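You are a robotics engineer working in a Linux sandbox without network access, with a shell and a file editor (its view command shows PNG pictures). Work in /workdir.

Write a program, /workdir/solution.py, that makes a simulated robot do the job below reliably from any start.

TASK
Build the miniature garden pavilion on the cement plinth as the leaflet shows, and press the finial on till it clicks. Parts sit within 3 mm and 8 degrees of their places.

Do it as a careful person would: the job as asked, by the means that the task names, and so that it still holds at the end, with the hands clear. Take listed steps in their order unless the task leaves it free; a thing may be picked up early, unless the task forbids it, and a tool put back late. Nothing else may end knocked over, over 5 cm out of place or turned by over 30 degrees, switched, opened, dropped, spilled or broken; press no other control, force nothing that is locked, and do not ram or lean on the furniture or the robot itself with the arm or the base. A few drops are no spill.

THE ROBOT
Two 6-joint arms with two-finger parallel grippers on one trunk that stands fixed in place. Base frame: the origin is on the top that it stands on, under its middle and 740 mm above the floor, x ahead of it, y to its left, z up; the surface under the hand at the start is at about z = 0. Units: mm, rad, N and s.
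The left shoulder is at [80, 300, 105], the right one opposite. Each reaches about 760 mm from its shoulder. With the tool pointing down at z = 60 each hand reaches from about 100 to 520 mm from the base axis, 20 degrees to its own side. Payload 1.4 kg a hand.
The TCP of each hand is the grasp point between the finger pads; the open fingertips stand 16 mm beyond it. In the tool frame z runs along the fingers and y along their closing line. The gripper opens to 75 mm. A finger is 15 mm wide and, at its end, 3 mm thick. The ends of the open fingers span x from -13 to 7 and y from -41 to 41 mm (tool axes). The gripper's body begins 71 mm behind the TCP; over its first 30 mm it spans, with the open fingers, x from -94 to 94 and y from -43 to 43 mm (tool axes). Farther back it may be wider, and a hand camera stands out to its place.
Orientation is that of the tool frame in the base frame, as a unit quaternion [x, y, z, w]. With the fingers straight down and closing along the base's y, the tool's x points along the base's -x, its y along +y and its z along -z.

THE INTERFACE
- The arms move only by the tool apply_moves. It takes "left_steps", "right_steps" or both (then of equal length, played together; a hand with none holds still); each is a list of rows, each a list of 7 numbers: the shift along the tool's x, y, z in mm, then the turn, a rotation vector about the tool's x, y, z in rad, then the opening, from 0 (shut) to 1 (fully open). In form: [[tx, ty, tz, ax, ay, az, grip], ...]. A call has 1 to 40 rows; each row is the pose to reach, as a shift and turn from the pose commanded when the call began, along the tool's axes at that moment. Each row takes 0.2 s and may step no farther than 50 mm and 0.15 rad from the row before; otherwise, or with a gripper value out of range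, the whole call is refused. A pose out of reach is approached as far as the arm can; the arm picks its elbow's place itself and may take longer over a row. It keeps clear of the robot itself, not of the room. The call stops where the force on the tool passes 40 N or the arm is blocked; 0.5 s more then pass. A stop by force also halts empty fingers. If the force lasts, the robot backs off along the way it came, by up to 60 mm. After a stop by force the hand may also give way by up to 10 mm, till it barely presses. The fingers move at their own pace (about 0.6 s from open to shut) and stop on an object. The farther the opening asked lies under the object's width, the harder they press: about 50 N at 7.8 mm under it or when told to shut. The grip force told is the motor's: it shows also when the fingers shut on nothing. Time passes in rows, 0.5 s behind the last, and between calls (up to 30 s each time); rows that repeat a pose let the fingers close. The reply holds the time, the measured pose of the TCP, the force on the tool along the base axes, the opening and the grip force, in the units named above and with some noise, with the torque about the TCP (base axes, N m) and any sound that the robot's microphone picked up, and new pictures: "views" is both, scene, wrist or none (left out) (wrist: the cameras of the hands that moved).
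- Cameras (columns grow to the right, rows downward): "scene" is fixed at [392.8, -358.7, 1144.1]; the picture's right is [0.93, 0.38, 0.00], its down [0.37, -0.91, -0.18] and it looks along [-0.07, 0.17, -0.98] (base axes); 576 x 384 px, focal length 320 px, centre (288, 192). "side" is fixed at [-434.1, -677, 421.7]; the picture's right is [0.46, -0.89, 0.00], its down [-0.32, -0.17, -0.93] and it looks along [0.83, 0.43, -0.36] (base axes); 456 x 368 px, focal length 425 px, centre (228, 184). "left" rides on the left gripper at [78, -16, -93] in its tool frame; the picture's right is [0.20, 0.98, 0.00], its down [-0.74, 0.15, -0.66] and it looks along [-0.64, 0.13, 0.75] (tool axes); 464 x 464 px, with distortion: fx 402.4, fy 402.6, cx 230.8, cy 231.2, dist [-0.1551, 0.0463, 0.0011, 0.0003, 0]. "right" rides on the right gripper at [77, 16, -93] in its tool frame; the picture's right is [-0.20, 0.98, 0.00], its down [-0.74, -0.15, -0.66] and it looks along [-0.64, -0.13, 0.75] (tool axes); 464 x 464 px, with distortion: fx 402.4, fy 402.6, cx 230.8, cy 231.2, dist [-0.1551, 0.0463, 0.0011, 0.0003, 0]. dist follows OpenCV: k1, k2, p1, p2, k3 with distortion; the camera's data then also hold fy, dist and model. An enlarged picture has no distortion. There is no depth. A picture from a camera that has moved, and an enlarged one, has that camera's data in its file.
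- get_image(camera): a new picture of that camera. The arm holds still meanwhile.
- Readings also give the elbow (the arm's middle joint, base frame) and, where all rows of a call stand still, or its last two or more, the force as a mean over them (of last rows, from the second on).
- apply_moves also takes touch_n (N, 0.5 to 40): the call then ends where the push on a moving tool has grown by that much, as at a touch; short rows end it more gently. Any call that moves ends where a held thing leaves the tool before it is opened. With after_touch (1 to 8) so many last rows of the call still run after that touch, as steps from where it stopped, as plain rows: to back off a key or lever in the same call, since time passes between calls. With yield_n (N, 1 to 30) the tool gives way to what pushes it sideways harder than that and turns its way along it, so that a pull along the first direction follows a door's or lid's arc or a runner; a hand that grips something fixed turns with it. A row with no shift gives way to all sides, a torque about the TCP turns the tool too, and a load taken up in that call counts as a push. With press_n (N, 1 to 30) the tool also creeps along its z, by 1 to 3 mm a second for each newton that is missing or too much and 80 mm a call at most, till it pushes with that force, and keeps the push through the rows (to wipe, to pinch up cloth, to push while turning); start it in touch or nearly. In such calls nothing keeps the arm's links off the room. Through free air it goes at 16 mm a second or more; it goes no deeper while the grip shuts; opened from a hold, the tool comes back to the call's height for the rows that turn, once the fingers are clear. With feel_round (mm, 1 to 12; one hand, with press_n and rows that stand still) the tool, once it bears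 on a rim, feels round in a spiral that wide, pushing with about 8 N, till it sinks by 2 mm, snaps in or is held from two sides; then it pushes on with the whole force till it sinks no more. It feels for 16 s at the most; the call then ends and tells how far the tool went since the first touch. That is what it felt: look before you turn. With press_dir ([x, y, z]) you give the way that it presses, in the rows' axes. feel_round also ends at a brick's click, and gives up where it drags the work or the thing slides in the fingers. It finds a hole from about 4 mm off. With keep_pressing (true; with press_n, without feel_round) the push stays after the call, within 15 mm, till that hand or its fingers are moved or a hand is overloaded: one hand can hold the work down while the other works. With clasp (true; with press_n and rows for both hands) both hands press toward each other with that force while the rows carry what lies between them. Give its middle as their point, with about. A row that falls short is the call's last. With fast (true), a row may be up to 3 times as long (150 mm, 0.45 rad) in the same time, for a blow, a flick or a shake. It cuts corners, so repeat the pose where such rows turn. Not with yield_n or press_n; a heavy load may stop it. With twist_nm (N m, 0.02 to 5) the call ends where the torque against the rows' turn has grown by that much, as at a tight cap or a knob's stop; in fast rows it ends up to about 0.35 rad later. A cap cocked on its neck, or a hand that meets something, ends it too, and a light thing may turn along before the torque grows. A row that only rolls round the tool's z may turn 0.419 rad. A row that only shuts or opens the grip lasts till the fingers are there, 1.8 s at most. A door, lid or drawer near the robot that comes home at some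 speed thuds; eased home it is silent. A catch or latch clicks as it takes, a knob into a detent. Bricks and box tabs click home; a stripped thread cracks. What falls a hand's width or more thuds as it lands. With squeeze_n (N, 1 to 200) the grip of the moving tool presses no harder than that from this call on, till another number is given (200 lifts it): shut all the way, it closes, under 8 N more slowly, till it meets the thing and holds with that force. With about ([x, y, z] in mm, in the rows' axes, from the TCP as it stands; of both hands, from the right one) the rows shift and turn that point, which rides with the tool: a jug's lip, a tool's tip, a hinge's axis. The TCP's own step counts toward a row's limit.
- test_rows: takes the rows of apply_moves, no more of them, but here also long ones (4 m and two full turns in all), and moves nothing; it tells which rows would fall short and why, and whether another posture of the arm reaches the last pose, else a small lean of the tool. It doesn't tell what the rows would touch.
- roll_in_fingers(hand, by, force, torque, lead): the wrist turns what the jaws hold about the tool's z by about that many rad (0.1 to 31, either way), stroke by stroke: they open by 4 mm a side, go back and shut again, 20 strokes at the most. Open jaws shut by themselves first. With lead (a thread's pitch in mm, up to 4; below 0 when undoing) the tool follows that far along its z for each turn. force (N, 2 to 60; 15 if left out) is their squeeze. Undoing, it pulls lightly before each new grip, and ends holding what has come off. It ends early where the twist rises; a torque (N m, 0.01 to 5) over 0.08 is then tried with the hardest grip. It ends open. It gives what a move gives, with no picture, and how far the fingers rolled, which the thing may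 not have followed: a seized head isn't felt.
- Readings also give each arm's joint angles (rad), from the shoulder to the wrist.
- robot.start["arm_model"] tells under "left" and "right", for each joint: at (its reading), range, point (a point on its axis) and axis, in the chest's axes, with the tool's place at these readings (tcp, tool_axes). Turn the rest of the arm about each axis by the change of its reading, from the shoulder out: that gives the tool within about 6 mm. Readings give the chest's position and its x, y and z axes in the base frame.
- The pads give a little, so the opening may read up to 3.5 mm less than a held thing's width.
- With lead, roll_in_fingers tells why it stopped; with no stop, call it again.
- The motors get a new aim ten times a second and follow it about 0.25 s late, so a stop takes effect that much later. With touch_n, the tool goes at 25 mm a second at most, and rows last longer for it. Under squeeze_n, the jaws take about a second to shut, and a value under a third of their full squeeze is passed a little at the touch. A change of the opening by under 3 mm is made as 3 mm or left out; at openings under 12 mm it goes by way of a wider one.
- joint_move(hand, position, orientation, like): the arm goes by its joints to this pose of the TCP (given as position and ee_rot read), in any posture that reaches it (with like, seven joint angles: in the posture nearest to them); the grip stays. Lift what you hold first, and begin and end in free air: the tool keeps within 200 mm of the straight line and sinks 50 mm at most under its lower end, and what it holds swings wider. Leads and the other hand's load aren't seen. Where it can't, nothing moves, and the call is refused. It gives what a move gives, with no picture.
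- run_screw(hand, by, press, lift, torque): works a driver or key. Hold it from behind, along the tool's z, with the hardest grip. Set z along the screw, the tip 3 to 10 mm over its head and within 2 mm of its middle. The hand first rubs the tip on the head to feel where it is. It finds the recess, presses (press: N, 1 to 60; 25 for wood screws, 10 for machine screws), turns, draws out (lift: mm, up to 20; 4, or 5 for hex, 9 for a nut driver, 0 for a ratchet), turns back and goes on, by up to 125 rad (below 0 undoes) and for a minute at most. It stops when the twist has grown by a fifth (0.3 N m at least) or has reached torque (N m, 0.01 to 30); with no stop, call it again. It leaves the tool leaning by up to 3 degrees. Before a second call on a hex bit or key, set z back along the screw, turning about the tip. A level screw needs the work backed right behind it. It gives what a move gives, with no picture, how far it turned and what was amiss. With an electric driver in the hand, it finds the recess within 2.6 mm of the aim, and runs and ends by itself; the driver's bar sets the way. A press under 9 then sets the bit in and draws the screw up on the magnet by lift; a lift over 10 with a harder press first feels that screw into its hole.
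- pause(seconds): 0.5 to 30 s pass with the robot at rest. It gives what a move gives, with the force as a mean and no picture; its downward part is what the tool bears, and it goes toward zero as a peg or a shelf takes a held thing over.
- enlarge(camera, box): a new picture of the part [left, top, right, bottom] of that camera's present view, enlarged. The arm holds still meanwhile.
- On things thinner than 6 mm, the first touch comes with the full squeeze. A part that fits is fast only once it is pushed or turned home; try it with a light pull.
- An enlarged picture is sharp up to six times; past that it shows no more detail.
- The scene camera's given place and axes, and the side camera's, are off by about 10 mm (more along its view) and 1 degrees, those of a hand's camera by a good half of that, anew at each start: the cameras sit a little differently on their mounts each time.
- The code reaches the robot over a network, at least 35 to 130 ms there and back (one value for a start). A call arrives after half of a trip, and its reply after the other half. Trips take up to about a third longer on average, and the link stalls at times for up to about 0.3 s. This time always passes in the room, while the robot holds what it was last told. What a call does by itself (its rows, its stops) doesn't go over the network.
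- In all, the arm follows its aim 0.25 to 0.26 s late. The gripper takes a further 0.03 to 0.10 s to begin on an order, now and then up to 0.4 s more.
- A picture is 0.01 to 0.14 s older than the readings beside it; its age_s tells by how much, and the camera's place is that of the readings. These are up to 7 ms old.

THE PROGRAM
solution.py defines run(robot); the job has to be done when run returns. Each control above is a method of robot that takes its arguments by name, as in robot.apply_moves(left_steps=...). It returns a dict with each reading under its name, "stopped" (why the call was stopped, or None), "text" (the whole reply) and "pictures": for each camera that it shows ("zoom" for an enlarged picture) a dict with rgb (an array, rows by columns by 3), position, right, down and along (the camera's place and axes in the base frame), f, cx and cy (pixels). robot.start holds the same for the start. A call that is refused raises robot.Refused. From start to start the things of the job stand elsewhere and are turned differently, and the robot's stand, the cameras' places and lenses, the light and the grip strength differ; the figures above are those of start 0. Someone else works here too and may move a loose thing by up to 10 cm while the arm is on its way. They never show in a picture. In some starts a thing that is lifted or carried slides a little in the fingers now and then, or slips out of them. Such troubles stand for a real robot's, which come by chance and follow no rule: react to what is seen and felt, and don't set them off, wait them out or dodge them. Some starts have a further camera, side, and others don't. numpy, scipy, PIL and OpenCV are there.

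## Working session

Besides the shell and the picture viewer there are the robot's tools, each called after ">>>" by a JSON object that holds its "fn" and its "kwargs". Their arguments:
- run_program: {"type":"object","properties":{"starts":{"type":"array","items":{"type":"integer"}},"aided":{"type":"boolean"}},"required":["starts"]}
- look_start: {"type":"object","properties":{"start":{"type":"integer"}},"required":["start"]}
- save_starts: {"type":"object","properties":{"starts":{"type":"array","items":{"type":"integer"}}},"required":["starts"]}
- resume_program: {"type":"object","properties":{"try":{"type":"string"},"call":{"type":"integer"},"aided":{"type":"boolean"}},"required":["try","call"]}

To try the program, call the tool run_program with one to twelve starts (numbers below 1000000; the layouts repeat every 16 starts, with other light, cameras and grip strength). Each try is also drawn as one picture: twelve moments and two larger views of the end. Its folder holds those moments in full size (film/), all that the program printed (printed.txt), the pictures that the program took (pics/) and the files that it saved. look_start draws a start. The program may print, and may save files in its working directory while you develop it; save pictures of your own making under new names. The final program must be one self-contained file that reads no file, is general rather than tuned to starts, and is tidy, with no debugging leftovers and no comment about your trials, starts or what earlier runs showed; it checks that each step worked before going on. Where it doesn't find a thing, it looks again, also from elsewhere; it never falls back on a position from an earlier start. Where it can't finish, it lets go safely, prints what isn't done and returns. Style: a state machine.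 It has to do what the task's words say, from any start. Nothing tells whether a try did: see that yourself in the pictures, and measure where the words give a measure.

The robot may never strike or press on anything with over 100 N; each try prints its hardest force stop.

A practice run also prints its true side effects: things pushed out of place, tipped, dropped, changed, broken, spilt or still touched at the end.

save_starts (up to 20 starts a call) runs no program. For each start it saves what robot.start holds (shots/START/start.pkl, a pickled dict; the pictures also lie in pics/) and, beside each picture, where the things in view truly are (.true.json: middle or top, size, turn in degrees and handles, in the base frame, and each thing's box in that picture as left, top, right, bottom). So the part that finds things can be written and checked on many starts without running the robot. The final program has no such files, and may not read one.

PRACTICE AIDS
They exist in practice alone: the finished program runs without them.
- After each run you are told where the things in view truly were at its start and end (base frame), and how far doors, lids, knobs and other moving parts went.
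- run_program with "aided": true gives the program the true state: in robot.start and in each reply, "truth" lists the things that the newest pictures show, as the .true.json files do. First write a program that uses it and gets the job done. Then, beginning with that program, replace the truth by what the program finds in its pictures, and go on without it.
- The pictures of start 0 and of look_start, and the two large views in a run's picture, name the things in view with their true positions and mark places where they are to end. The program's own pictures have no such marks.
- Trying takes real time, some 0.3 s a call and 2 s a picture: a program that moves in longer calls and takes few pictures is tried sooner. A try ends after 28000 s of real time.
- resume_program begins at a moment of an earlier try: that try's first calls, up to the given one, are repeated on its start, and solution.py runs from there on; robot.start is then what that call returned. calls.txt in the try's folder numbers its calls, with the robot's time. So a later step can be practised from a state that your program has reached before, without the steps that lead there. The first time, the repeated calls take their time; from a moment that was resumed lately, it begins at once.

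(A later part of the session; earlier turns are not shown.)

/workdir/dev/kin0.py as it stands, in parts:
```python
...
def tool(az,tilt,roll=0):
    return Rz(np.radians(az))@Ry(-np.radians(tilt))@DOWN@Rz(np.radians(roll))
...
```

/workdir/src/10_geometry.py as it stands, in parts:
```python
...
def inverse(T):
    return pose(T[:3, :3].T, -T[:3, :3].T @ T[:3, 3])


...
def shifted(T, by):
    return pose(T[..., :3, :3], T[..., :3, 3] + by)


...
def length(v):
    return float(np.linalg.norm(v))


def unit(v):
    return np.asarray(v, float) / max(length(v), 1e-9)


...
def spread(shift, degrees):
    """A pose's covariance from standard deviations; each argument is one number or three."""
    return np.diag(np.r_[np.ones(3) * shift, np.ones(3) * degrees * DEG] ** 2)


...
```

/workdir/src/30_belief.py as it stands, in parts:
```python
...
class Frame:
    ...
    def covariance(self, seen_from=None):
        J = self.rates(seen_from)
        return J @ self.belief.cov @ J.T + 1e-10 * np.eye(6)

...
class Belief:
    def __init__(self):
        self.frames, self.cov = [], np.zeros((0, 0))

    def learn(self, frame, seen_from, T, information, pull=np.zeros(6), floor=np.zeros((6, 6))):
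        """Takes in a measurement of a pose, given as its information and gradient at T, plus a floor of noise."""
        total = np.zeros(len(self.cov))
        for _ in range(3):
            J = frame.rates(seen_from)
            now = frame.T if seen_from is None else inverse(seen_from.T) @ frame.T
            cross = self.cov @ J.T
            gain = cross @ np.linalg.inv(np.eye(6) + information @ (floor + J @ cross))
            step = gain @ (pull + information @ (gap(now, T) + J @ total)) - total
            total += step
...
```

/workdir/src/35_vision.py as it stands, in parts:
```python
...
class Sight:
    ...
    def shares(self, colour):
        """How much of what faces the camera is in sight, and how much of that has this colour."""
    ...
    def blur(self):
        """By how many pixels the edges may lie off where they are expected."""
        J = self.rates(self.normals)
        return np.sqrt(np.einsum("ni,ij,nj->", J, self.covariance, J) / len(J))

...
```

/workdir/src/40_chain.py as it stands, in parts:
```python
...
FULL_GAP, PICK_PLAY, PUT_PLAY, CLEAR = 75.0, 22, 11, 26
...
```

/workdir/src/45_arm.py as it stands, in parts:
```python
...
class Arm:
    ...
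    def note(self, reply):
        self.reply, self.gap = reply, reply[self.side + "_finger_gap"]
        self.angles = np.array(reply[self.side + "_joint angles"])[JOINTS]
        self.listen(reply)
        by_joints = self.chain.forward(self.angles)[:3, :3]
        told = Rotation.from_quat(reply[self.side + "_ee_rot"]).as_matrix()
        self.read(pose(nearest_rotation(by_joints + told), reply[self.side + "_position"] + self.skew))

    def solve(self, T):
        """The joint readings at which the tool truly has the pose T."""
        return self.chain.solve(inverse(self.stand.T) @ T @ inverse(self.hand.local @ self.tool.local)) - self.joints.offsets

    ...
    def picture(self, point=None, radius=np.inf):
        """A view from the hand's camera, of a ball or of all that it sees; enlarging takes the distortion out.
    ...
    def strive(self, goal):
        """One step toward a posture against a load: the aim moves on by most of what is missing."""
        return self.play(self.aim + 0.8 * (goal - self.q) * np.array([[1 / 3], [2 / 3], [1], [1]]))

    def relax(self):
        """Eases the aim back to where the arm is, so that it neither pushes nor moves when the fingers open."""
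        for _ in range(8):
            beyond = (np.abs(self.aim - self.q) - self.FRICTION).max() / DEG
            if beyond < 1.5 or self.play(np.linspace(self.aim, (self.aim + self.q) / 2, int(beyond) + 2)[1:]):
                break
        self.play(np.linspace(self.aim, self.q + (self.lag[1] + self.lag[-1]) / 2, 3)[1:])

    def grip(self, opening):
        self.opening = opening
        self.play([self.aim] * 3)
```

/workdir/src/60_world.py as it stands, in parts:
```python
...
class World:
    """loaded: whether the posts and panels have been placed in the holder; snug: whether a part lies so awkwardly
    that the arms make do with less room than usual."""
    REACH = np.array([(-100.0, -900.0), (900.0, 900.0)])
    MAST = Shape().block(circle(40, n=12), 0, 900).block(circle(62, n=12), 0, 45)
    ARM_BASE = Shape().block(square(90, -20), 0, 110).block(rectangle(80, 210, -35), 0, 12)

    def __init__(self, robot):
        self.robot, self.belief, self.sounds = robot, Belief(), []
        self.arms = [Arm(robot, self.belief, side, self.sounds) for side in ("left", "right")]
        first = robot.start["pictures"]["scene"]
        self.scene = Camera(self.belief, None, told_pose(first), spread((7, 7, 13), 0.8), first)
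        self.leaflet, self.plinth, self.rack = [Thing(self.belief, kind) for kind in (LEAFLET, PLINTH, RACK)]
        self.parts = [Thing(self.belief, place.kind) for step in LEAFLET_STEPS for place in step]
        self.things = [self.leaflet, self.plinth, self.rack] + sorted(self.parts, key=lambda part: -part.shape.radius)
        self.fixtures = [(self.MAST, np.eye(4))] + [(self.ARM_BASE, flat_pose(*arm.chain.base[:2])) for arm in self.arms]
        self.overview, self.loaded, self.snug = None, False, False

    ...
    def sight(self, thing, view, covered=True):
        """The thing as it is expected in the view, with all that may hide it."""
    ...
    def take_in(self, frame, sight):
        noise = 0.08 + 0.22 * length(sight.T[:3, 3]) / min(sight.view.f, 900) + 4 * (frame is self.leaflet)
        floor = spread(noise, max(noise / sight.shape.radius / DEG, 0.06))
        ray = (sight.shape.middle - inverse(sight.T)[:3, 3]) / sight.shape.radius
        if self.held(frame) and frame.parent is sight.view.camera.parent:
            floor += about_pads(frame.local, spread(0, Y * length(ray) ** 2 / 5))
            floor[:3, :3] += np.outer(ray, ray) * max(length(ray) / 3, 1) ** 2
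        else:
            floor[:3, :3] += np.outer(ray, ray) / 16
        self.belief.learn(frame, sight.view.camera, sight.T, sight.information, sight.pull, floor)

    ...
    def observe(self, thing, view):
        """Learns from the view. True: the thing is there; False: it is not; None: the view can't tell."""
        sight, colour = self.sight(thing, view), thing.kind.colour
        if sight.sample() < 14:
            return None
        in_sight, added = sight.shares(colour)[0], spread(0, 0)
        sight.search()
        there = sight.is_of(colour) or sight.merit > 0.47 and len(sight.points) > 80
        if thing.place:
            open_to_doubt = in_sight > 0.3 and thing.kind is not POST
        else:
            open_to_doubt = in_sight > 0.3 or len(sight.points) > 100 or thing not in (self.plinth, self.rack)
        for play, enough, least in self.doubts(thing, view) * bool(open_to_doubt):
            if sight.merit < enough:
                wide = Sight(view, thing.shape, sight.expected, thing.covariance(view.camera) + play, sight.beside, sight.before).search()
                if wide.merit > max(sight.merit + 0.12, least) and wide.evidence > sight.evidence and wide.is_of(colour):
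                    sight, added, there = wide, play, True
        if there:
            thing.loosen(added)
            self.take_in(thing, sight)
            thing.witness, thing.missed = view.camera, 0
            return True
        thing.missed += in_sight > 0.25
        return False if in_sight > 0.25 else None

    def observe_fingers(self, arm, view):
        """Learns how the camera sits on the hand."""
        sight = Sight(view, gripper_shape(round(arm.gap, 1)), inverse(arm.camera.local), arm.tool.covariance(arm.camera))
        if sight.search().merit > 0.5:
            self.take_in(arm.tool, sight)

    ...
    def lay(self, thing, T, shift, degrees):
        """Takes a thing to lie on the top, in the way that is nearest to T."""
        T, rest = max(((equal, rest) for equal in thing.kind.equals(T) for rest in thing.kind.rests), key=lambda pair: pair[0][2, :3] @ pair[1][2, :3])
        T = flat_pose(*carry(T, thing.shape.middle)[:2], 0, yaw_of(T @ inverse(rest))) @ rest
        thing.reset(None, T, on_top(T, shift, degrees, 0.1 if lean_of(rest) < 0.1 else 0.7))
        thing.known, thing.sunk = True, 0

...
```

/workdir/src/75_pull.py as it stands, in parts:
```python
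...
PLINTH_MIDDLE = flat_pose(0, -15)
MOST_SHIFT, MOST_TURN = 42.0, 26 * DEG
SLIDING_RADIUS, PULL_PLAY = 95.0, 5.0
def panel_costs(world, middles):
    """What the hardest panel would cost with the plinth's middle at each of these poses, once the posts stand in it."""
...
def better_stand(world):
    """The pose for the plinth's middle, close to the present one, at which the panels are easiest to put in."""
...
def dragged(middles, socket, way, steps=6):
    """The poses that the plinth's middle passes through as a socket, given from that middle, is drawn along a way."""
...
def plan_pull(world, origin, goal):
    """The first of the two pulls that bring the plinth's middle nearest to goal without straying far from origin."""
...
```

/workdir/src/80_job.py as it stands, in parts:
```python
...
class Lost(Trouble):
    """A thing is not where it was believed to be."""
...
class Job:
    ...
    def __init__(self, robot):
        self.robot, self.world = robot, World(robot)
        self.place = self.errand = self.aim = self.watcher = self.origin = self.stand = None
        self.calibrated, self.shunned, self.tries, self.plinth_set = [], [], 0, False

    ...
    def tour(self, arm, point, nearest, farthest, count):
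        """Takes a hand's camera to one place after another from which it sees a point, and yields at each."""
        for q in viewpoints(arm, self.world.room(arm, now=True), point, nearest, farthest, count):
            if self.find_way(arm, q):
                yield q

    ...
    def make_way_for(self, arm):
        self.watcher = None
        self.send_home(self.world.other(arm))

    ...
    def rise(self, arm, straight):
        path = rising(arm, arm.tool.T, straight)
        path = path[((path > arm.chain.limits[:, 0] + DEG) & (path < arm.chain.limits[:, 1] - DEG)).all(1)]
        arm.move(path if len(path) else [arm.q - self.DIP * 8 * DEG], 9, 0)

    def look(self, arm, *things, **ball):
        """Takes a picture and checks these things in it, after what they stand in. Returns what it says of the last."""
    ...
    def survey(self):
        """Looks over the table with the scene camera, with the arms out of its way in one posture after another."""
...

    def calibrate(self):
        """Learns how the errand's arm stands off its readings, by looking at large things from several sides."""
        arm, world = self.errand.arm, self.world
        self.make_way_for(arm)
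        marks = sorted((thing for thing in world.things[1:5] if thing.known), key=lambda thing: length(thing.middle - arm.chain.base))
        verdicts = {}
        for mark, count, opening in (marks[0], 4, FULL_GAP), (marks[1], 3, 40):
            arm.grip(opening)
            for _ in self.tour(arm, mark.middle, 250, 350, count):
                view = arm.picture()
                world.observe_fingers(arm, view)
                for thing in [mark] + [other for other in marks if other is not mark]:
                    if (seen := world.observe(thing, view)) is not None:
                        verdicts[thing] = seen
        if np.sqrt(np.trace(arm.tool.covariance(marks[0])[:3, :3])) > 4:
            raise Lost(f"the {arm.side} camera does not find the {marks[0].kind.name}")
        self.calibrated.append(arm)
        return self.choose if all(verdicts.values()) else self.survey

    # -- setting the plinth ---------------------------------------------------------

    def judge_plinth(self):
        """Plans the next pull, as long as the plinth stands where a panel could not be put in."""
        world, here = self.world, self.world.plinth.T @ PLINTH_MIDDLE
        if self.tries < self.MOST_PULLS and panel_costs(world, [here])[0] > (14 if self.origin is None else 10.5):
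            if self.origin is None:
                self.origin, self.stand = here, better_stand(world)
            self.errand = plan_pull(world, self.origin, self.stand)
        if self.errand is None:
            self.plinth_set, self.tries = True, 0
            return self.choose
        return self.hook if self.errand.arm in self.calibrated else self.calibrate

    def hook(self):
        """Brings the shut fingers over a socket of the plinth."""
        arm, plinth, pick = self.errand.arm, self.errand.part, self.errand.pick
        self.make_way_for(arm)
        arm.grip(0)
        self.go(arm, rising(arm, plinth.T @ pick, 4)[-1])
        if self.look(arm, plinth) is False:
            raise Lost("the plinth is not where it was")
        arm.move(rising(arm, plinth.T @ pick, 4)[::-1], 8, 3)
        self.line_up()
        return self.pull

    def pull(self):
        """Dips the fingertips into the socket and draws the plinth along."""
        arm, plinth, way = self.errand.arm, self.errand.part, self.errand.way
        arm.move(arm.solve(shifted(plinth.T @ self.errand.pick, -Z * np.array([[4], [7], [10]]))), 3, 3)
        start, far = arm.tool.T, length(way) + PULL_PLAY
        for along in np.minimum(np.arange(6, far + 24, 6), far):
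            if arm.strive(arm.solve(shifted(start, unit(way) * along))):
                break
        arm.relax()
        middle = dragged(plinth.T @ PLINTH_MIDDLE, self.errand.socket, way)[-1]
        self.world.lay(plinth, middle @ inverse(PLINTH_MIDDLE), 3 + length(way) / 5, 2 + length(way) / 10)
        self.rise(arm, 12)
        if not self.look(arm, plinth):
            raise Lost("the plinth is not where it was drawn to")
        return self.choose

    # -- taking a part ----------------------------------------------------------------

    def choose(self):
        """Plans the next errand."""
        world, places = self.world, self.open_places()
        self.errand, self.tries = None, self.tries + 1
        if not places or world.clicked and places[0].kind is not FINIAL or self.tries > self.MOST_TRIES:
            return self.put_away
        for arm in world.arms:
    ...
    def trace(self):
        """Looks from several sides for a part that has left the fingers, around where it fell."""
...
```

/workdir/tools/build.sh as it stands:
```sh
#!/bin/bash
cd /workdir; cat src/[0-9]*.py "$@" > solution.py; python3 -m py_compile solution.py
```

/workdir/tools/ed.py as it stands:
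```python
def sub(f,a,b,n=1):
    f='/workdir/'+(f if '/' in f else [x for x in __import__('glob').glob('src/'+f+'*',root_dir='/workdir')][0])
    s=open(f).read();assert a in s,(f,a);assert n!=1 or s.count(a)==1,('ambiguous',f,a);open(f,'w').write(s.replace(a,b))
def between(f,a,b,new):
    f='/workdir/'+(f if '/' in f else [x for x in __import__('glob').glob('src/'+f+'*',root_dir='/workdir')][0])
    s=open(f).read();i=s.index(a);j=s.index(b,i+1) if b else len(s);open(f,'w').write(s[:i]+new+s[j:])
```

```bash
cd /workdir && PYTHONPATH=tools python3 - <<'E'
from ed import *
sub('30','''        self.frames, self.cov = [], np.zeros((0, 0))
''','''        self.frames, self.cov = [], np.zeros((0, 0))

    def memory(self):
        return self.cov.copy(), [dict(vars(frame)) for frame in self.frames]

    def recall(self, memory):
        """Drops all that was learnt since a memory was taken."""
        self.cov = memory[0]
        for frame, fields in zip(self.frames, memory[1]):
            vars(frame).update(fields)
''')
sub('60','''    that the arms make do with less room than usual."""''','''    that the arms make do with less room than usual; strain: how unlikely the least expected sight has been."""''')
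sub('60','self.overview, self.loaded, self.snug = None, False, False','self.overview, self.loaded, self.snug, self.strain = None, False, False, 0')
sub('60','''        self.belief.learn(frame, sight.view.camera,''','''        self.strain = max(self.strain, sight.strain)
        self.belief.learn(frame, sight.view.camera,''')
between('80','    def calibrate(self):','    # -- setting the plinth','''    def calibrate(self):
        """Learns how the errand's arm stands off its readings, by looking at large things from several sides.
        If they don't stand as surveyed, one may have been moved: then this is begun anew after another survey."""
        arm, world = self.errand.arm, self.world
        self.make_way_for(arm)
        marks = sorted((thing for thing in world.things[1:5] if thing.known), key=lambda thing: length(thing.middle - arm.chain.base))
        memory, world.strain = world.belief.memory(), 0
        for mark, count, opening in (marks[0], 4, FULL_GAP), (marks[1], 3, 40):
            arm.grip(opening)
            for _ in self.tour(arm, mark.middle, 250, 350, count):
                view = arm.picture()
                world.observe_fingers(arm, view)
                verdicts = [world.observe(thing, view) for thing in dict.fromkeys([mark] + marks)]
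                if (False in verdicts or world.strain > 25) and self.restarts.count(arm) < 2:
                    self.restarts.append(arm)
                    world.belief.recall(memory)
                    arm.note(arm.reply)
                    return self.survey
        if np.sqrt(np.trace(arm.tool.covariance(marks[0])[:3, :3])) > 4:
            raise Lost(f"the {arm.side} camera does not find the {marks[0].kind.name}")
        self.calibrated.append(arm)
        return self.choose

''')
sub('80','self.calibrated, self.shunned, self.tries, self.plinth_set = [], [], 0, False','self.calibrated, self.restarts, self.shunned, self.tries, self.plinth_set = [], [], [], 0, False')
between('80','    def judge_plinth(self):','    def hook(self):','''    def judge_plinth(self):
        """Plans the next pull, as long as the plinth stands where a panel could not be put in, or has been drawn too far."""
        world, here = self.world, self.world.plinth.T @ PLINTH_MIDDLE
        if self.origin is None and panel_costs(world, [here])[0] > 14:
            self.origin, self.stand = here, better_stand(world)
        if self.origin is not None and self.tries < self.MOST_PULLS:
            if length((here - self.origin)[:2, 3]) > MOST_SHIFT + 3 or panel_costs(world, [here])[0] > 10.5:
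                self.errand = plan_pull(world, self.origin, self.stand)
        if self.errand is None:
            self.plinth_set, self.tries = True, 0
            return self.choose
        return self.hook if self.errand.arm in self.calibrated else self.calibrate

''')
between('80','        start, far = arm.tool.T, length(way) + PULL_PLAY','    # -- taking a part','''        start, far = arm.tool.T, length(way) + PULL_PLAY
        for along in np.minimum(np.arange(6, far + 24, 6), far):
            if arm.strive(arm.solve(shifted(start, unit(way) * along))) or (arm.tool.T - start)[:3, 3] @ unit(way) > length(way) - 2:
                break
        arm.relax()
        middle = dragged(plinth.T @ PLINTH_MIDDLE, self.errand.socket, way)[-1]
        self.world.lay(plinth, middle @ inverse(PLINTH_MIDDLE), 3 + length(way) / 5, 2 + length(way) / 10)
        self.rise(arm, 12)
        if not any([self.look(arm, plinth) for _ in self.tour(arm, plinth.middle, 280, 360, 2)]):
            raise Lost("the plinth is not where it was drawn to")
        return self.choose

''')
E
tools/build.sh dev/spy.py; grep -n "\[calibrate\]\|\[hook\]\|\[judge_plinth\]" runs/047_start139/dev.txt runs/047_start131/dev.txt; ls runs/047_start139/ck02*; sed -n '/\[calibrate\]/,/\[choose\]/p' runs/047_start130/dev.txt | head -40 | cut -c1-120
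```

```text
runs/047_start139/dev.txt:27:  36 [calibrate] t=25 call=25 rss 373
runs/047_start139/dev.txt:303: 232 [judge_plinth] t=332 call=233 rss 442
runs/047_start139/dev.txt:305: 280 [hook] t=332 call=253 rss 442
runs/047_start139/dev.txt:326: 302 [judge_plinth] t=402 call=277 rss 442
runs/047_start131/dev.txt:27:  33 [calibrate] t=23 call=22 rss 391
runs/047_start131/dev.txt:100:  95 [calibrate] t=123 call=75 rss 408
runs/047_start131/dev.txt:572: 436 [judge_plinth] t=605 call=413 rss 433
runs/047_start139/ck0208_bring.pkl
runs/047_start139/ck0231_check.pkl
runs/047_start139/ck0233_choose.pkl
runs/047_start139/ck0233_judge_plinth.pkl
runs/047_start139/ck0253_hook.pkl
runs/047_start139/ck0259_pull.pkl
runs/047_start139/ck0277_choose.pkl
runs/047_start139/ck0277_judge_plinth.pkl
runs/047_start139/ck0288_choose.pkl
runs/047_start139/ck0289_pick.pkl
  53 [calibrate] t=41 call=54 rss 372
  54   grip 75.0 75.0
  57     v16 fingers m0.79 n206 s8 (-7.8 -1.7 2.1 -0.5 -0.3 0.2)
  58     v16 parts holder m0.91 n151 s3 (4.8 9.7 -8.5 0.3 2.0 -1.7)
  58     v16 beam frame m0.65 n16 s6 (18.2 3.1 0.9 0.1 -0.2 -0.4)
  58     v16 plinth None m0.25 n81 (0.23 0.52)
  60      picture moved (-0.7 0.2 0.5 0.0 0.1 0.0)
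  60     v17 fingers m0.84 n205 s2 (-0.1 0.0 0.1 -0.1 -0.2 -0.0)
  61     v17 parts holder m0.84 n135 s18 (5.3 -16.8 -0.1 0.5 0.1 -0.8)
  61     v17 beam frame m0.77 n177 s31 (-15.5 -1.8 1.1 -0.1 -0.4 0.7)
  61     v17 plinth m0.78 n126 s1 (-0.2 -0.4 -0.6 -0.0 0.1 -0.1)
  63     v18 fingers m0.90 n205 s1 (0.0 -0.0 -0.1 -0.0 -0.1 -0.0)
  63     v18 parts holder m0.72 n195 s23 (-1.1 -4.4 4.9 0.1 -0.3 -0.4)
  63     v18 beam frame m0.79 n159 s6 (-1.4 0.5 0.3 -0.1 -0.3 -0.1)
  63     v18 plinth m0.82 n74 s1 (-0.1 -0.0 -0.5 0.1 0.1 -0.0)
  65     v19 fingers m0.84 n205 s0 (-0.0 -0.0 -0.1 -0.0 -0.1 -0.0)
  65     v19 parts holder m0.84 n141 s4 (1.2 -0.2 2.1 0.1 -0.1 0.0)
  65     v19 beam frame m0.78 n136 s10 (-0.5 2.4 2.0 0.2 -0.2 0.1)
  65     v19 plinth False m0.37 n35 (0.28 0.61)
  65     v19 large roof m0.54 n53 s0 (0.3 0.1 -0.5 0.0 0.0 0.0)
  66   grip 40 40.0
  67     v20 fingers m0.87 n203 s0 (0.0 -0.0 -0.0 -0.0 -0.0 -0.0)
  67     v20 beam frame m0.78 n181 s7 (-1.9 2.9 -0.1 -0.1 -0.0 0.2)
  67     v20 parts holder m0.92 n136 s1 (-0.2 0.1 0.2 -0.0 -0.1 -0.0)
  67     v20 plinth m0.78 n54 s1 (-0.1 -0.2 0.9 -0.0 -0.1 -0.0)
  67     v20 large roof m0.58 n15 s0 (-0.4 -0.0 -0.1 0.0 0.0 -0.0)
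  69     v21 fingers m0.89 n203 s0 (0.0 -0.0 -0.0 -0.0 -0.0 0.0)
  69     v21 beam frame m0.84 n251 s8 (-2.5 0.6 -0.3 0.0 0.1 0.1)
  69     v21 parts holder m0.96 n134 s1 (-0.2 0.2 -0.3 0.1 -0.1 -0.0)
  69     v21 plinth m0.76 n38 s1 (-0.0 0.2 -0.6 0.0 0.1 0.0)
  71     v22 fingers m0.84 n203 s0 (-0.0 -0.0 -0.0 -0.0 -0.0 0.0)
  71     v22 beam frame m0.85 n156 s0 (-0.3 -0.0 -0.4 -0.0 0.1 0.0)
  71     v22 parts holder m0.93 n104 s1 (0.3 -0.0 0.3 -0.1 -0.1 -0.0)
  71     v22 plinth m0.67 n88 s0 (-0.1 -0.4 -0.1 0.0 0.0 -0.1)
  71     v22 large roof m0.57 n40 s0 (0.1 -0.0 0.3 -0.0 -0.0 0.0)
  71   offsets (-0.31 0.99 -0.31 -1.00 -2.02 2.92 0.00 0.03 0.04 0.47 0.33 0.42 -0.12 -0.11 -0.07 -0.05 0.01 -0.09) stan
  71 [choose] t=79 call=71 rss 391
  75 [calibrate] t=79 call=86 rss 396
  77   grip 75.0 75.0
  80     v23 fingers m0.82 n205 s5 (-7.4 -3.7 4.8 -0.3 -0.4 0.1)
```

```bash
cd /workdir && PYTHONPATH=tools python3 - <<'E'
from ed import *
sub('60','''        in_sight, added = sight.shares(colour)[0], spread(0, 0)
''','''        in_sight, added = sight.shares(colour)[0], spread(0, 0)
        if in_sight < 0.3 and len(sight.points) < 60 and sight.blur() > 8:
            return None
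''')
E
tools/build.sh dev/spy.py
```

```text
(no output)
```

>>> {"fn": "run_program", "kwargs": {"starts": [131,139,128,129,132,134,135,141]}}

```text
start 131: the program ran to its end; ended at 1255 s after 957 calls; force stops 0; side effects: none; picture: runs/048_start131/film.png
truly, at the start (base frame, mm): cement plinth middle [302.0, 85.0, 15.0], turned -88.0 degrees; step block middle [464.0, 14.0, 10.0], turned 109.0 degrees; miniature table middle [353.0, -84.0, 19.0], turned -114.0 degrees; drum stool middle [119.0, -145.0, 13.0], turned 121.0 degrees; grooved post middle [194.0, 448.0, 56.0], turned -92.0 degrees; grooved post middle [191.0, 388.0, 56.0], turned -92.0 degrees; grooved post middle [189.0, 328.0, 56.0], turned -92.0 degrees; grooved post middle [187.0, 268.0, 56.0], turned -92.0 degrees; low railing middle [242.0, 412.0, 22.0], turned -92.0 degrees; low railing middle [238.0, 302.0, 22.0], turned -92.0 degrees; lattice screen middle [282.0, 355.0, 41.0], turned -92.0 degrees; beam frame middle [391.0, 264.0, 6.0], turned -90.0 degrees; large roof middle [499.0, -172.0, 32.0], turned 31.0 degrees; small roof middle [393.0, -402.0, 25.0], turned 146.0 degrees; leaflet middle [597.0, 305.0, 133.0], turned -89.0 degrees; parts holder middle [235.0, 357.0, 9.0], turned -92.0 degrees
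truly, at the end (base frame, mm): cement plinth middle [302.0, 85.0, 15.0], turned -88.0 degrees; step block middle [230.0, 83.0, 17.0], turned -88.0 degrees; miniature table middle [321.0, 86.0, 37.0], turned -106.0 degrees; drum stool middle [302.0, 114.0, 31.0], turned 174.0 degrees; grooved post middle [369.0, 37.0, 68.0], turned -178.0 degrees; grooved post middle [266.0, 134.0, 68.0], turned -88.0 degrees; grooved post middle [366.0, 137.0, 68.0], turned -88.0 degrees; low railing middle [319.0, 35.0, 46.0], turned -179.0 degrees; low railing middle [316.0, 135.0, 46.0], turned -179.0 degrees; lattice screen middle [367.0, 87.0, 65.0], turned 91.0 degrees; beam frame middle [318.0, 86.0, 116.0], turned -89.0 degrees; large roof middle [317.0, 87.0, 146.0], turned 91.0 degrees; small roof middle [318.0, 87.0, 196.0], turned -89.0 degrees; finial middle [318.0, 87.0, 225.0], turned -136.0 degrees
The step block is in its place.
The drum stool is in its place.
The drum stool is in its place.
The miniature table is in its place.
The grooved post is in its place.
The grooved post is in its place.
The grooved post is in its place.
The grooved post is in its place.
The lattice screen is in its place.
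The low railing is in its place.
The low railing is in its place.
The beam frame is in its place.
The large roof is in its place.
The small roof is in its place.
The finial is in its place.
The pavilion is built, and the finial has clicked on.

start 139: the program ran to its end; ended at 1526 s after 1049 calls; force stops 0; side effects: none; picture: runs/048_start139/film.png
truly, at the start (base frame, mm): cement plinth middle [488.0, -225.0, 15.0], turned -4.0 degrees; step block middle [328.0, -163.0, 10.0], turned 146.0 degrees; miniature table middle [193.0, -271.0, 19.0], turned 98.0 degrees; drum stool middle [399.0, -441.0, 13.0], turned 169.0 degrees; drum stool middle [334.0, -596.0, 13.0], turned -3.0 degrees; grooved post middle [165.0, 117.0, 56.0], turned -57.0 degrees; grooved post middle [197.0, 66.0, 56.0], turned -57.0 degrees; grooved post middle [230.0, 16.0, 56.0], turned -57.0 degrees; grooved post middle [262.0, -35.0, 56.0], turned -57.0 degrees; low railing middle [226.0, 114.0, 22.0], turned -57.0 degrees; low railing middle [285.0, 22.0, 22.0], turned -57.0 degrees; lattice screen middle [291.0, 91.0, 41.0], turned -57.0 degrees; beam frame middle [452.0, 60.0, 6.0], turned 84.0 degrees; large roof middle [535.0, -521.0, 32.0], turned 112.0 degrees; small roof middle [186.0, -424.0, 25.0], turned 74.0 degrees; finial middle [258.0, -627.0, 7.0], turned 56.0 degrees
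truly, at the end (base frame, mm): cement plinth middle [499.0, -244.0, 15.0], turned -20.0 degrees; step block middle [475.0, -311.0, 17.0], turned -20.0 degrees; miniature table middle [506.0, -226.0, 37.0], turned 116.0 degrees; drum stool middle [527.0, -253.0, 31.0], turned -170.0 degrees; drum stool middle [472.0, -233.0, 31.0], turned 88.0 degrees; grooved post middle [440.0, -259.0, 68.0], turned 160.0 degrees; grooved post middle [475.0, -165.0, 68.0], turned 160.0 degrees; grooved post middle [534.0, -294.0, 68.0], turned -110.0 degrees; grooved post middle [569.0, -200.0, 68.0], turned -110.0 degrees; low railing middle [457.0, -212.0, 46.0], turned -110.0 degrees; low railing middle [551.0, -246.0, 46.0], turned -110.0 degrees; lattice screen middle [522.0, -183.0, 65.0], turned 159.0 degrees; beam frame middle [505.0, -229.0, 116.0], turned 70.0 degrees; large roof middle [506.0, -229.0, 146.0], turned 160.0 degrees; small roof middle [506.0, -229.0, 196.0], turned 70.0 degrees; finial middle [506.0, -229.0, 225.0], turned 179.0 degrees
The step block is in its place.
The drum stool is in its place.
The drum stool is in its place.
The miniature table is in its place.
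The grooved post is in its place.
The grooved post is in its place.
The grooved post is in its place.
The grooved post is in its place.
The lattice screen is in its place.
withdraw: the low railing does not go into its place
The low railing is in its place.
The low railing is in its place.
The beam frame is in its place.
The large roof is in its place.
The small roof is in its place.
The finial is in its place.
The pavilion is built, and the finial has clicked on.

start 128: the program ran to its end; ended at 1539 s after 1008 calls; force stops 0; side effects: none; picture: runs/048_start128/film.png
truly, at the start (base frame, mm): cement plinth middle [510.0, -194.0, 15.0], turned -82.0 degrees; step block middle [376.0, -632.0, 10.0], turned 25.0 degrees; miniature table middle [354.0, -449.0, 19.0], turned 28.0 degrees; drum stool middle [397.0, -544.0, 13.0], turned -108.0 degrees; drum stool middle [521.0, -589.0, 13.0], turned 21.0 degrees; grooved post middle [255.0, 179.0, 56.0], turned -117.0 degrees; grooved post middle [227.0, 126.0, 56.0], turned -117.0 degrees; grooved post middle [200.0, 73.0, 56.0], turned -117.0 degrees; grooved post middle [172.0, 19.0, 56.0], turned -117.0 degrees; low railing middle [283.0, 125.0, 22.0], turned -117.0 degrees; low railing middle [232.0, 27.0, 22.0], turned -117.0 degrees; lattice screen middle [295.0, 57.0, 41.0], turned -117.0 degrees; beam frame middle [262.0, -192.0, 6.0], turned 44.0 degrees; large roof middle [589.0, -449.0, 32.0], turned -143.0 degrees; small roof middle [125.0, -453.0, 25.0], turned 103.0 degrees; finial middle [319.0, -377.0, 7.0], turned -143.0 degrees
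truly, at the end (base frame, mm): cement plinth middle [480.0, -200.0, 15.0], turned -104.0 degrees; step block middle [410.0, -184.0, 17.0], turned -104.0 degrees; miniature table middle [498.0, -205.0, 37.0], turned 97.0 degrees; drum stool middle [488.0, -173.0, 31.0], turned -69.0 degrees; drum stool middle [474.0, -229.0, 31.0], turned 18.0 degrees; grooved post middle [434.0, -241.0, 68.0], turned 166.0 degrees; grooved post middle [458.0, -144.0, 68.0], turned 166.0 degrees; grooved post middle [555.0, -167.0, 68.0], turned 166.0 degrees; grooved post middle [531.0, -265.0, 68.0], turned 166.0 degrees; low railing middle [483.0, -253.0, 46.0], turned 166.0 degrees; low railing middle [507.0, -156.0, 46.0], turned 166.0 degrees; lattice screen middle [543.0, -216.0, 65.0], turned -104.0 degrees; beam frame middle [495.0, -204.0, 116.0], turned -14.0 degrees; large roof middle [496.0, -204.0, 146.0], turned -104.0 degrees; small roof middle [496.0, -204.0, 196.0], turned -104.0 degrees; finial middle [496.0, -204.0, 225.0], turned -137.0 degrees
The step block is in its place.
The drum stool is in its place.
The drum stool is in its place.
The miniature table is in its place.
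pull: the plinth is not where it was drawn to
The grooved post is in its place.
The grooved post is in its place.
The grooved post is in its place.
The grooved post is in its place.
The lattice screen is in its place.
The low railing is in its place.
The low railing is in its place.
The beam frame is in its place.
The large roof is in its place.
The small roof is in its place.
The finial is in its place.
The pavilion is built, and the finial has clicked on.

start 129: the program ran to its end; ended at 1249 s after 834 calls; force stops 0; side effects: none; picture: runs/048_start129/film.png
truly, at the start (base frame, mm): cement plinth middle [190.0, -91.0, 15.0], turned -91.0 degrees; step block middle [353.0, -373.0, 10.0], turned 19.0 degrees; miniature table middle [296.0, 41.0, 19.0], turned -15.0 degrees; drum stool middle [644.0, -73.0, 13.0], turned 149.0 degrees; drum stool middle [539.0, -352.0, 13.0], turned -121.0 degrees; grooved post middle [218.0, 298.0, 56.0], turned -94.0 degrees; grooved post middle [214.0, 238.0, 56.0], turned -94.0 degrees; grooved post middle [210.0, 178.0, 56.0], turned -94.0 degrees; grooved post middle [206.0, 118.0, 56.0], turned -94.0 degrees; low railing middle [266.0, 260.0, 22.0], turned -94.0 degrees; low railing middle [258.0, 150.0, 22.0], turned -94.0 degrees; lattice screen middle [304.0, 202.0, 41.0], turned -94.0 degrees; beam frame middle [416.0, 309.0, 6.0], turned -165.0 degrees; large roof middle [427.0, -197.0, 32.0], turned 11.0 degrees; small roof middle [451.0, -358.0, 25.0], turned 10.0 degrees; finial middle [267.0, -324.0, 7.0], turned -25.0 degrees
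truly, at the end (base frame, mm): cement plinth middle [190.0, -91.0, 15.0], turned -91.0 degrees; step block middle [117.0, -89.0, 17.0], turned -91.0 degrees; miniature table middle [208.0, -91.0, 37.0], turned -10.0 degrees; drum stool middle [192.0, -61.0, 31.0], turned -117.0 degrees; drum stool middle [190.0, -119.0, 31.0], turned -38.0 degrees; grooved post middle [254.0, -142.0, 68.0], turned 89.0 degrees; grooved post middle [256.0, -43.0, 68.0], turned 179.0 degrees; grooved post middle [154.0, -140.0, 68.0], turned -91.0 degrees; low railing middle [203.0, -141.0, 46.0], turned 179.0 degrees; low railing middle [206.0, -41.0, 46.0], turned 178.0 degrees; lattice screen middle [255.0, -93.0, 65.0], turned -91.0 degrees; beam frame middle [205.0, -92.0, 116.0], turned 89.0 degrees; large roof middle [206.0, -91.0, 146.0], turned 89.0 degrees; small roof middle [206.0, -91.0, 196.0], turned 89.0 degrees; finial middle [206.0, -91.0, 225.0], turned -154.0 degrees
The step block is in its place.
The drum stool is in its place.
The miniature table is in its place.
The drum stool is in its place.
The grooved post is in its place.
The grooved post is in its place.
The grooved post is in its place.
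The grooved post is in its place.
The lattice screen is in its place.
The low railing is in its place.
The low railing is in its place.
The beam frame is in its place.
The large roof is in its place.
The small roof is in its place.
The finial is in its place.
The pavilion is built, and the finial has clicked on.

start 132: the program ran to its end; ended at 1969 s after 1338 calls; force stops 0; side effects: none; picture: runs/048_start132/film.png
truly, at the start (base frame, mm): cement plinth middle [283.0, -140.0, 15.0], turned -10.0 degrees; step block middle [170.0, -439.0, 10.0], turned 67.0 degrees; miniature table middle [490.0, -135.0, 19.0], turned -117.0 degrees; drum stool middle [548.0, -135.0, 13.0], turned 106.0 degrees; drum stool middle [588.0, -224.0, 13.0], turned 119.0 degrees; grooved post middle [178.0, 231.0, 56.0], turned -98.0 degrees; grooved post middle [169.0, 171.0, 56.0], turned -98.0 degrees; grooved post middle [161.0, 112.0, 56.0], turned -98.0 degrees; grooved post middle [152.0, 52.0, 56.0], turned -98.0 degrees; low railing middle [222.0, 189.0, 22.0], turned -98.0 degrees; low railing middle [207.0, 80.0, 22.0], turned -98.0 degrees; lattice screen middle [256.0, 128.0, 41.0], turned -98.0 degrees; beam frame middle [394.0, 159.0, 6.0], turned 81.0 degrees; large roof middle [325.0, -363.0, 32.0], turned -105.0 degrees; small roof middle [407.0, -534.0, 25.0], turned -158.0 degrees; finial middle [416.0, -206.0, 7.0], turned -64.0 degrees
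truly, at the end (base frame, mm): cement plinth middle [279.0, -135.0, 15.0], turned -9.0 degrees; step block middle [269.0, -206.0, 17.0], turned -9.0 degrees; miniature table middle [282.0, -116.0, 37.0], turned 114.0 degrees; drum stool middle [308.0, -139.0, 31.0], turned 137.0 degrees; drum stool middle [251.0, -130.0, 31.0], turned 59.0 degrees; grooved post middle [323.0, -178.0, 68.0], turned 171.0 degrees; grooved post middle [157.0, -31.0, 8.0], turned -100.0 degrees; grooved post middle [134.0, -157.0, 8.0], turned -89.0 degrees; grooved post middle [339.0, -79.0, 68.0], turned 171.0 degrees; low railing middle [166.0, -94.0, 2.0], turned -73.0 degrees; low railing middle [331.0, -129.0, 46.0], turned -99.0 degrees; lattice screen middle [250.0, -55.0, 32.0], turned -156.0 degrees; beam frame middle [91.0, -59.0, 15.0], turned 43.0 degrees; large roof middle [414.0, -354.0, 32.0], turned 0.0 degrees; small roof middle [407.0, -534.0, 25.0], turned -158.0 degrees; finial middle [416.0, -206.0, 7.0], turned -64.0 degrees
The step block is in its place.
The drum stool is in its place.
The drum stool is in its place.
The miniature table is in its place.
The grooved post is in its place.
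The grooved post is in its place.
The grooved post is in its place.
The grooved post is in its place.
The lattice screen is in its place.
The low railing is in its place.
The low railing is in its place.
The beam frame is in its place.
The large roof is not to be seen in its place.
pick: the large roof is not where it was
bring: the right arm was stopped: row 6 (row 6: joint 4 at its end (1 is at the shoulder); short by 14.0 mm and 0.035 rad)
The large roof is not to be seen in its place.
pick: the large roof is not where it was
The large roof is not to be seen in its place.
withdraw: the beam frame has left its place
pick: the beam frame is not where it was
reach: the beam frame is not under the fingers
Not put in place: beam frame, large roof, small roof, finial

start 134: the program ran to its end; ended at 1387 s after 1106 calls; force stops 0; side effects: none; picture: runs/048_start134/film.png
truly, at the start (base frame, mm): cement plinth middle [309.0, -80.0, 15.0], turned -5.0 degrees; step block middle [544.0, -131.0, 10.0], turned 65.0 degrees; miniature table middle [337.0, -460.0, 19.0], turned 96.0 degrees; drum stool middle [456.0, -112.0, 13.0], turned 112.0 degrees; drum stool middle [369.0, -560.0, 13.0], turned 109.0 degrees; grooved post middle [222.0, 251.0, 56.0], turned -87.0 degrees; grooved post middle [226.0, 191.0, 56.0], turned -87.0 degrees; grooved post middle [229.0, 131.0, 56.0], turned -87.0 degrees; grooved post middle [232.0, 72.0, 56.0], turned -87.0 degrees; low railing middle [274.0, 219.0, 22.0], turned -87.0 degrees; low railing middle [280.0, 109.0, 22.0], turned -87.0 degrees; lattice screen middle [319.0, 166.0, 41.0], turned -87.0 degrees; beam frame middle [439.0, 123.0, 6.0], turned -166.0 degrees; large roof middle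 [391.0, -327.0, 32.0], turned -101.0 degrees; small roof middle [143.0, -430.0, 25.0], turned -110.0 degrees; finial middle [531.0, -416.0, 7.0], turned 61.0 degrees
truly, at the end (base frame, mm): cement plinth middle [309.0, -80.0, 15.0], turned -5.0 degrees; step block middle [303.0, -151.0, 17.0], turned -6.0 degrees; miniature table middle [310.0, -61.0, 37.0], turned 160.0 degrees; drum stool middle [338.0, -81.0, 31.0], turned 130.0 degrees; grooved post middle [256.0, -110.0, 68.0], turned 175.0 degrees; grooved post middle [265.0, -11.0, 68.0], turned 175.0 degrees; grooved post middle [356.0, -119.0, 68.0], turned 175.0 degrees; grooved post middle [364.0, -19.0, 68.0], turned -5.0 degrees; low railing middle [260.0, -60.0, 46.0], turned -95.0 degrees; low railing middle [360.0, -69.0, 46.0], turned -95.0 degrees; lattice screen middle [314.0, -15.0, 65.0], turned -5.0 degrees; beam frame middle [311.0, -65.0, 116.0], turned 175.0 degrees; large roof middle [311.0, -64.0, 146.0], turned -5.0 degrees; small roof middle [312.0, -64.0, 196.0], turned 85.0 degrees; finial middle [312.0, -64.0, 225.0], turned -129.0 degrees
The step block is in its place.
The drum stool is in its place.
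The drum stool is in its place.
The miniature table is in its place.
The grooved post is in its place.
The grooved post is in its place.
The grooved post is in its place.
The grooved post is in its place.
The lattice screen is in its place.
The low railing is in its place.
The low railing is in its place.
The beam frame is in its place.
The large roof is in its place.
The small roof is in its place.
The finial is in its place.
The pavilion is built, and the finial has clicked on.

start 135: the program ran to its end; ended at 1447 s after 991 calls; force stops 0; side effects: none; picture: runs/048_start135/film.png
truly, at the start (base frame, mm): cement plinth middle [411.0, -75.0, 15.0], turned -96.0 degrees; step block middle [205.0, 16.0, 10.0], turned -164.0 degrees; miniature table middle [162.0, -341.0, 19.0], turned 64.0 degrees; drum stool middle [325.0, -233.0, 13.0], turned 107.0 degrees; drum stool middle [439.0, -465.0, 13.0], turned 80.0 degrees; grooved post middle [200.0, 276.0, 56.0], turned -92.0 degrees; grooved post middle [198.0, 216.0, 56.0], turned -92.0 degrees; grooved post middle [196.0, 156.0, 56.0], turned -92.0 degrees; grooved post middle [194.0, 96.0, 56.0], turned -92.0 degrees; low railing middle [249.0, 240.0, 22.0], turned -92.0 degrees; low railing middle [245.0, 130.0, 22.0], turned -92.0 degrees; lattice screen middle [289.0, 183.0, 41.0], turned -92.0 degrees; beam frame middle [425.0, 212.0, 6.0], turned 122.0 degrees; large roof middle [372.0, -346.0, 32.0], turned -96.0 degrees; small roof middle [313.0, -522.0, 25.0], turned -118.0 degrees; finial middle [550.0, -195.0, 7.0], turned -75.0 degrees
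truly, at the end (base frame, mm): cement plinth middle [411.0, -75.0, 15.0], turned -96.0 degrees; step block middle [339.0, -67.0, 17.0], turned -96.0 degrees; drum stool middle [415.0, -46.0, 31.0], turned 140.0 degrees; grooved post middle [371.0, -121.0, 68.0], turned 174.0 degrees; grooved post middle [470.0, -131.0, 68.0], turned 174.0 degrees; grooved post middle [381.0, -22.0, 68.0], turned -96.0 degrees; grooved post middle [481.0, -32.0, 68.0], turned 174.0 degrees; low railing middle [421.0, -126.0, 46.0], turned 173.0 degrees; low railing middle [432.0, -27.0, 46.0], turned 174.0 degrees; lattice screen middle [475.0, -82.0, 65.0], turned -96.0 degrees; beam frame middle [426.0, -77.0, 116.0], turned 84.0 degrees; large roof middle [426.0, -76.0, 146.0], turned -96.0 degrees; small roof middle [426.0, -77.0, 196.0], turned -96.0 degrees; finial middle [426.0, -77.0, 225.0], turned 159.0 degrees
pick: the step block is not where it was
The step block is in its place.
The drum stool is in its place.
The drum stool is in its place.
The miniature table is in its place.
The grooved post is in its place.
The grooved post is in its place.
The grooved post is in its place.
The grooved post is in its place.
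The lattice screen is in its place.
The low railing is in its place.
The low railing is in its place.
The beam frame is in its place.
The large roof is in its place.
The small roof is in its place.
The finial is in its place.
The pavilion is built, and the finial has clicked on.

start 141: the program ran to its end; ended at 294 s after 222 calls; force stops 0; side effects: none; picture: runs/048_start141/film.png
truly, at the start (base frame, mm): cement plinth middle [353.0, -99.0, 15.0], turned -101.0 degrees; step block middle [202.0, -372.0, 10.0], turned 133.0 degrees; miniature table middle [200.0, -219.0, 19.0], turned 52.0 degrees; drum stool middle [537.0, -457.0, 13.0], turned -172.0 degrees; drum stool middle [188.0, -454.0, 13.0], turned -177.0 degrees; grooved post middle [174.0, 230.0, 56.0], turned -76.0 degrees; grooved post middle [188.0, 171.0, 56.0], turned -76.0 degrees; grooved post middle [202.0, 113.0, 56.0], turned -76.0 degrees; grooved post middle [216.0, 55.0, 56.0], turned -76.0 degrees; low railing middle [231.0, 207.0, 22.0], turned -76.0 degrees; low railing middle [257.0, 101.0, 22.0], turned -76.0 degrees; lattice screen middle [284.0, 164.0, 41.0], turned -76.0 degrees; beam frame middle [443.0, 134.0, 6.0], turned -59.0 degrees; large roof middle [414.0, -315.0, 32.0], turned -88.0 degrees; small roof middle [295.0, -464.0, 25.0], turned -80.0 degrees; finial middle [541.0, -253.0, 7.0], turned -136.0 degrees
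truly, at the end (base frame, mm): cement plinth middle [432.0, -81.0, 15.0], turned -101.0 degrees; step block middle [278.0, -67.0, 10.0], turned -95.0 degrees; miniature table middle [200.0, -219.0, 19.0], turned 52.0 degrees; drum stool middle [537.0, -457.0, 13.0], turned -172.0 degrees; drum stool middle [188.0, -454.0, 13.0], turned -177.0 degrees; grooved post middle [174.0, 230.0, 56.0], turned -76.0 degrees; grooved post middle [188.0, 171.0, 56.0], turned -76.0 degrees; grooved post middle [202.0, 113.0, 56.0], turned -76.0 degrees; grooved post middle [216.0, 55.0, 56.0], turned -76.0 degrees; low railing middle [231.0, 207.0, 22.0], turned -76.0 degrees; low railing middle [257.0, 101.0, 22.0], turned -76.0 degrees; lattice screen middle [284.0, 164.0, 41.0], turned -76.0 degrees; beam frame middle [443.0, 134.0, 6.0], turned -59.0 degrees; large roof middle [414.0, -315.0, 32.0], turned -88.0 degrees; small roof middle [295.0, -464.0, 25.0], turned -80.0 degrees; finial middle [541.0, -253.0, 7.0], turned -136.0 degrees
bring: the plinth is not where it was
recover: the right arm was stopped: stopped in row 5 (right hand): the held thing left the tool; the commanded pose is now the measured one
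choose: neither hand can bring the step block to its place
choose: neither hand can bring the step block to its place
choose: neither hand can bring the step block to its place
choose: neither hand can bring the step block to its place
choose: neither hand can bring the step block to its place
choose: neither hand can bring the step block to its place
choose: neither hand can bring the step block to its place
choose: neither hand can bring the step block to its place
Not put in place: step block, drum stool, drum stool, miniature table, grooved post, grooved post, grooved post, grooved post, lattice screen, low railing, low railing, beam frame, large roof, small roof, finial
```

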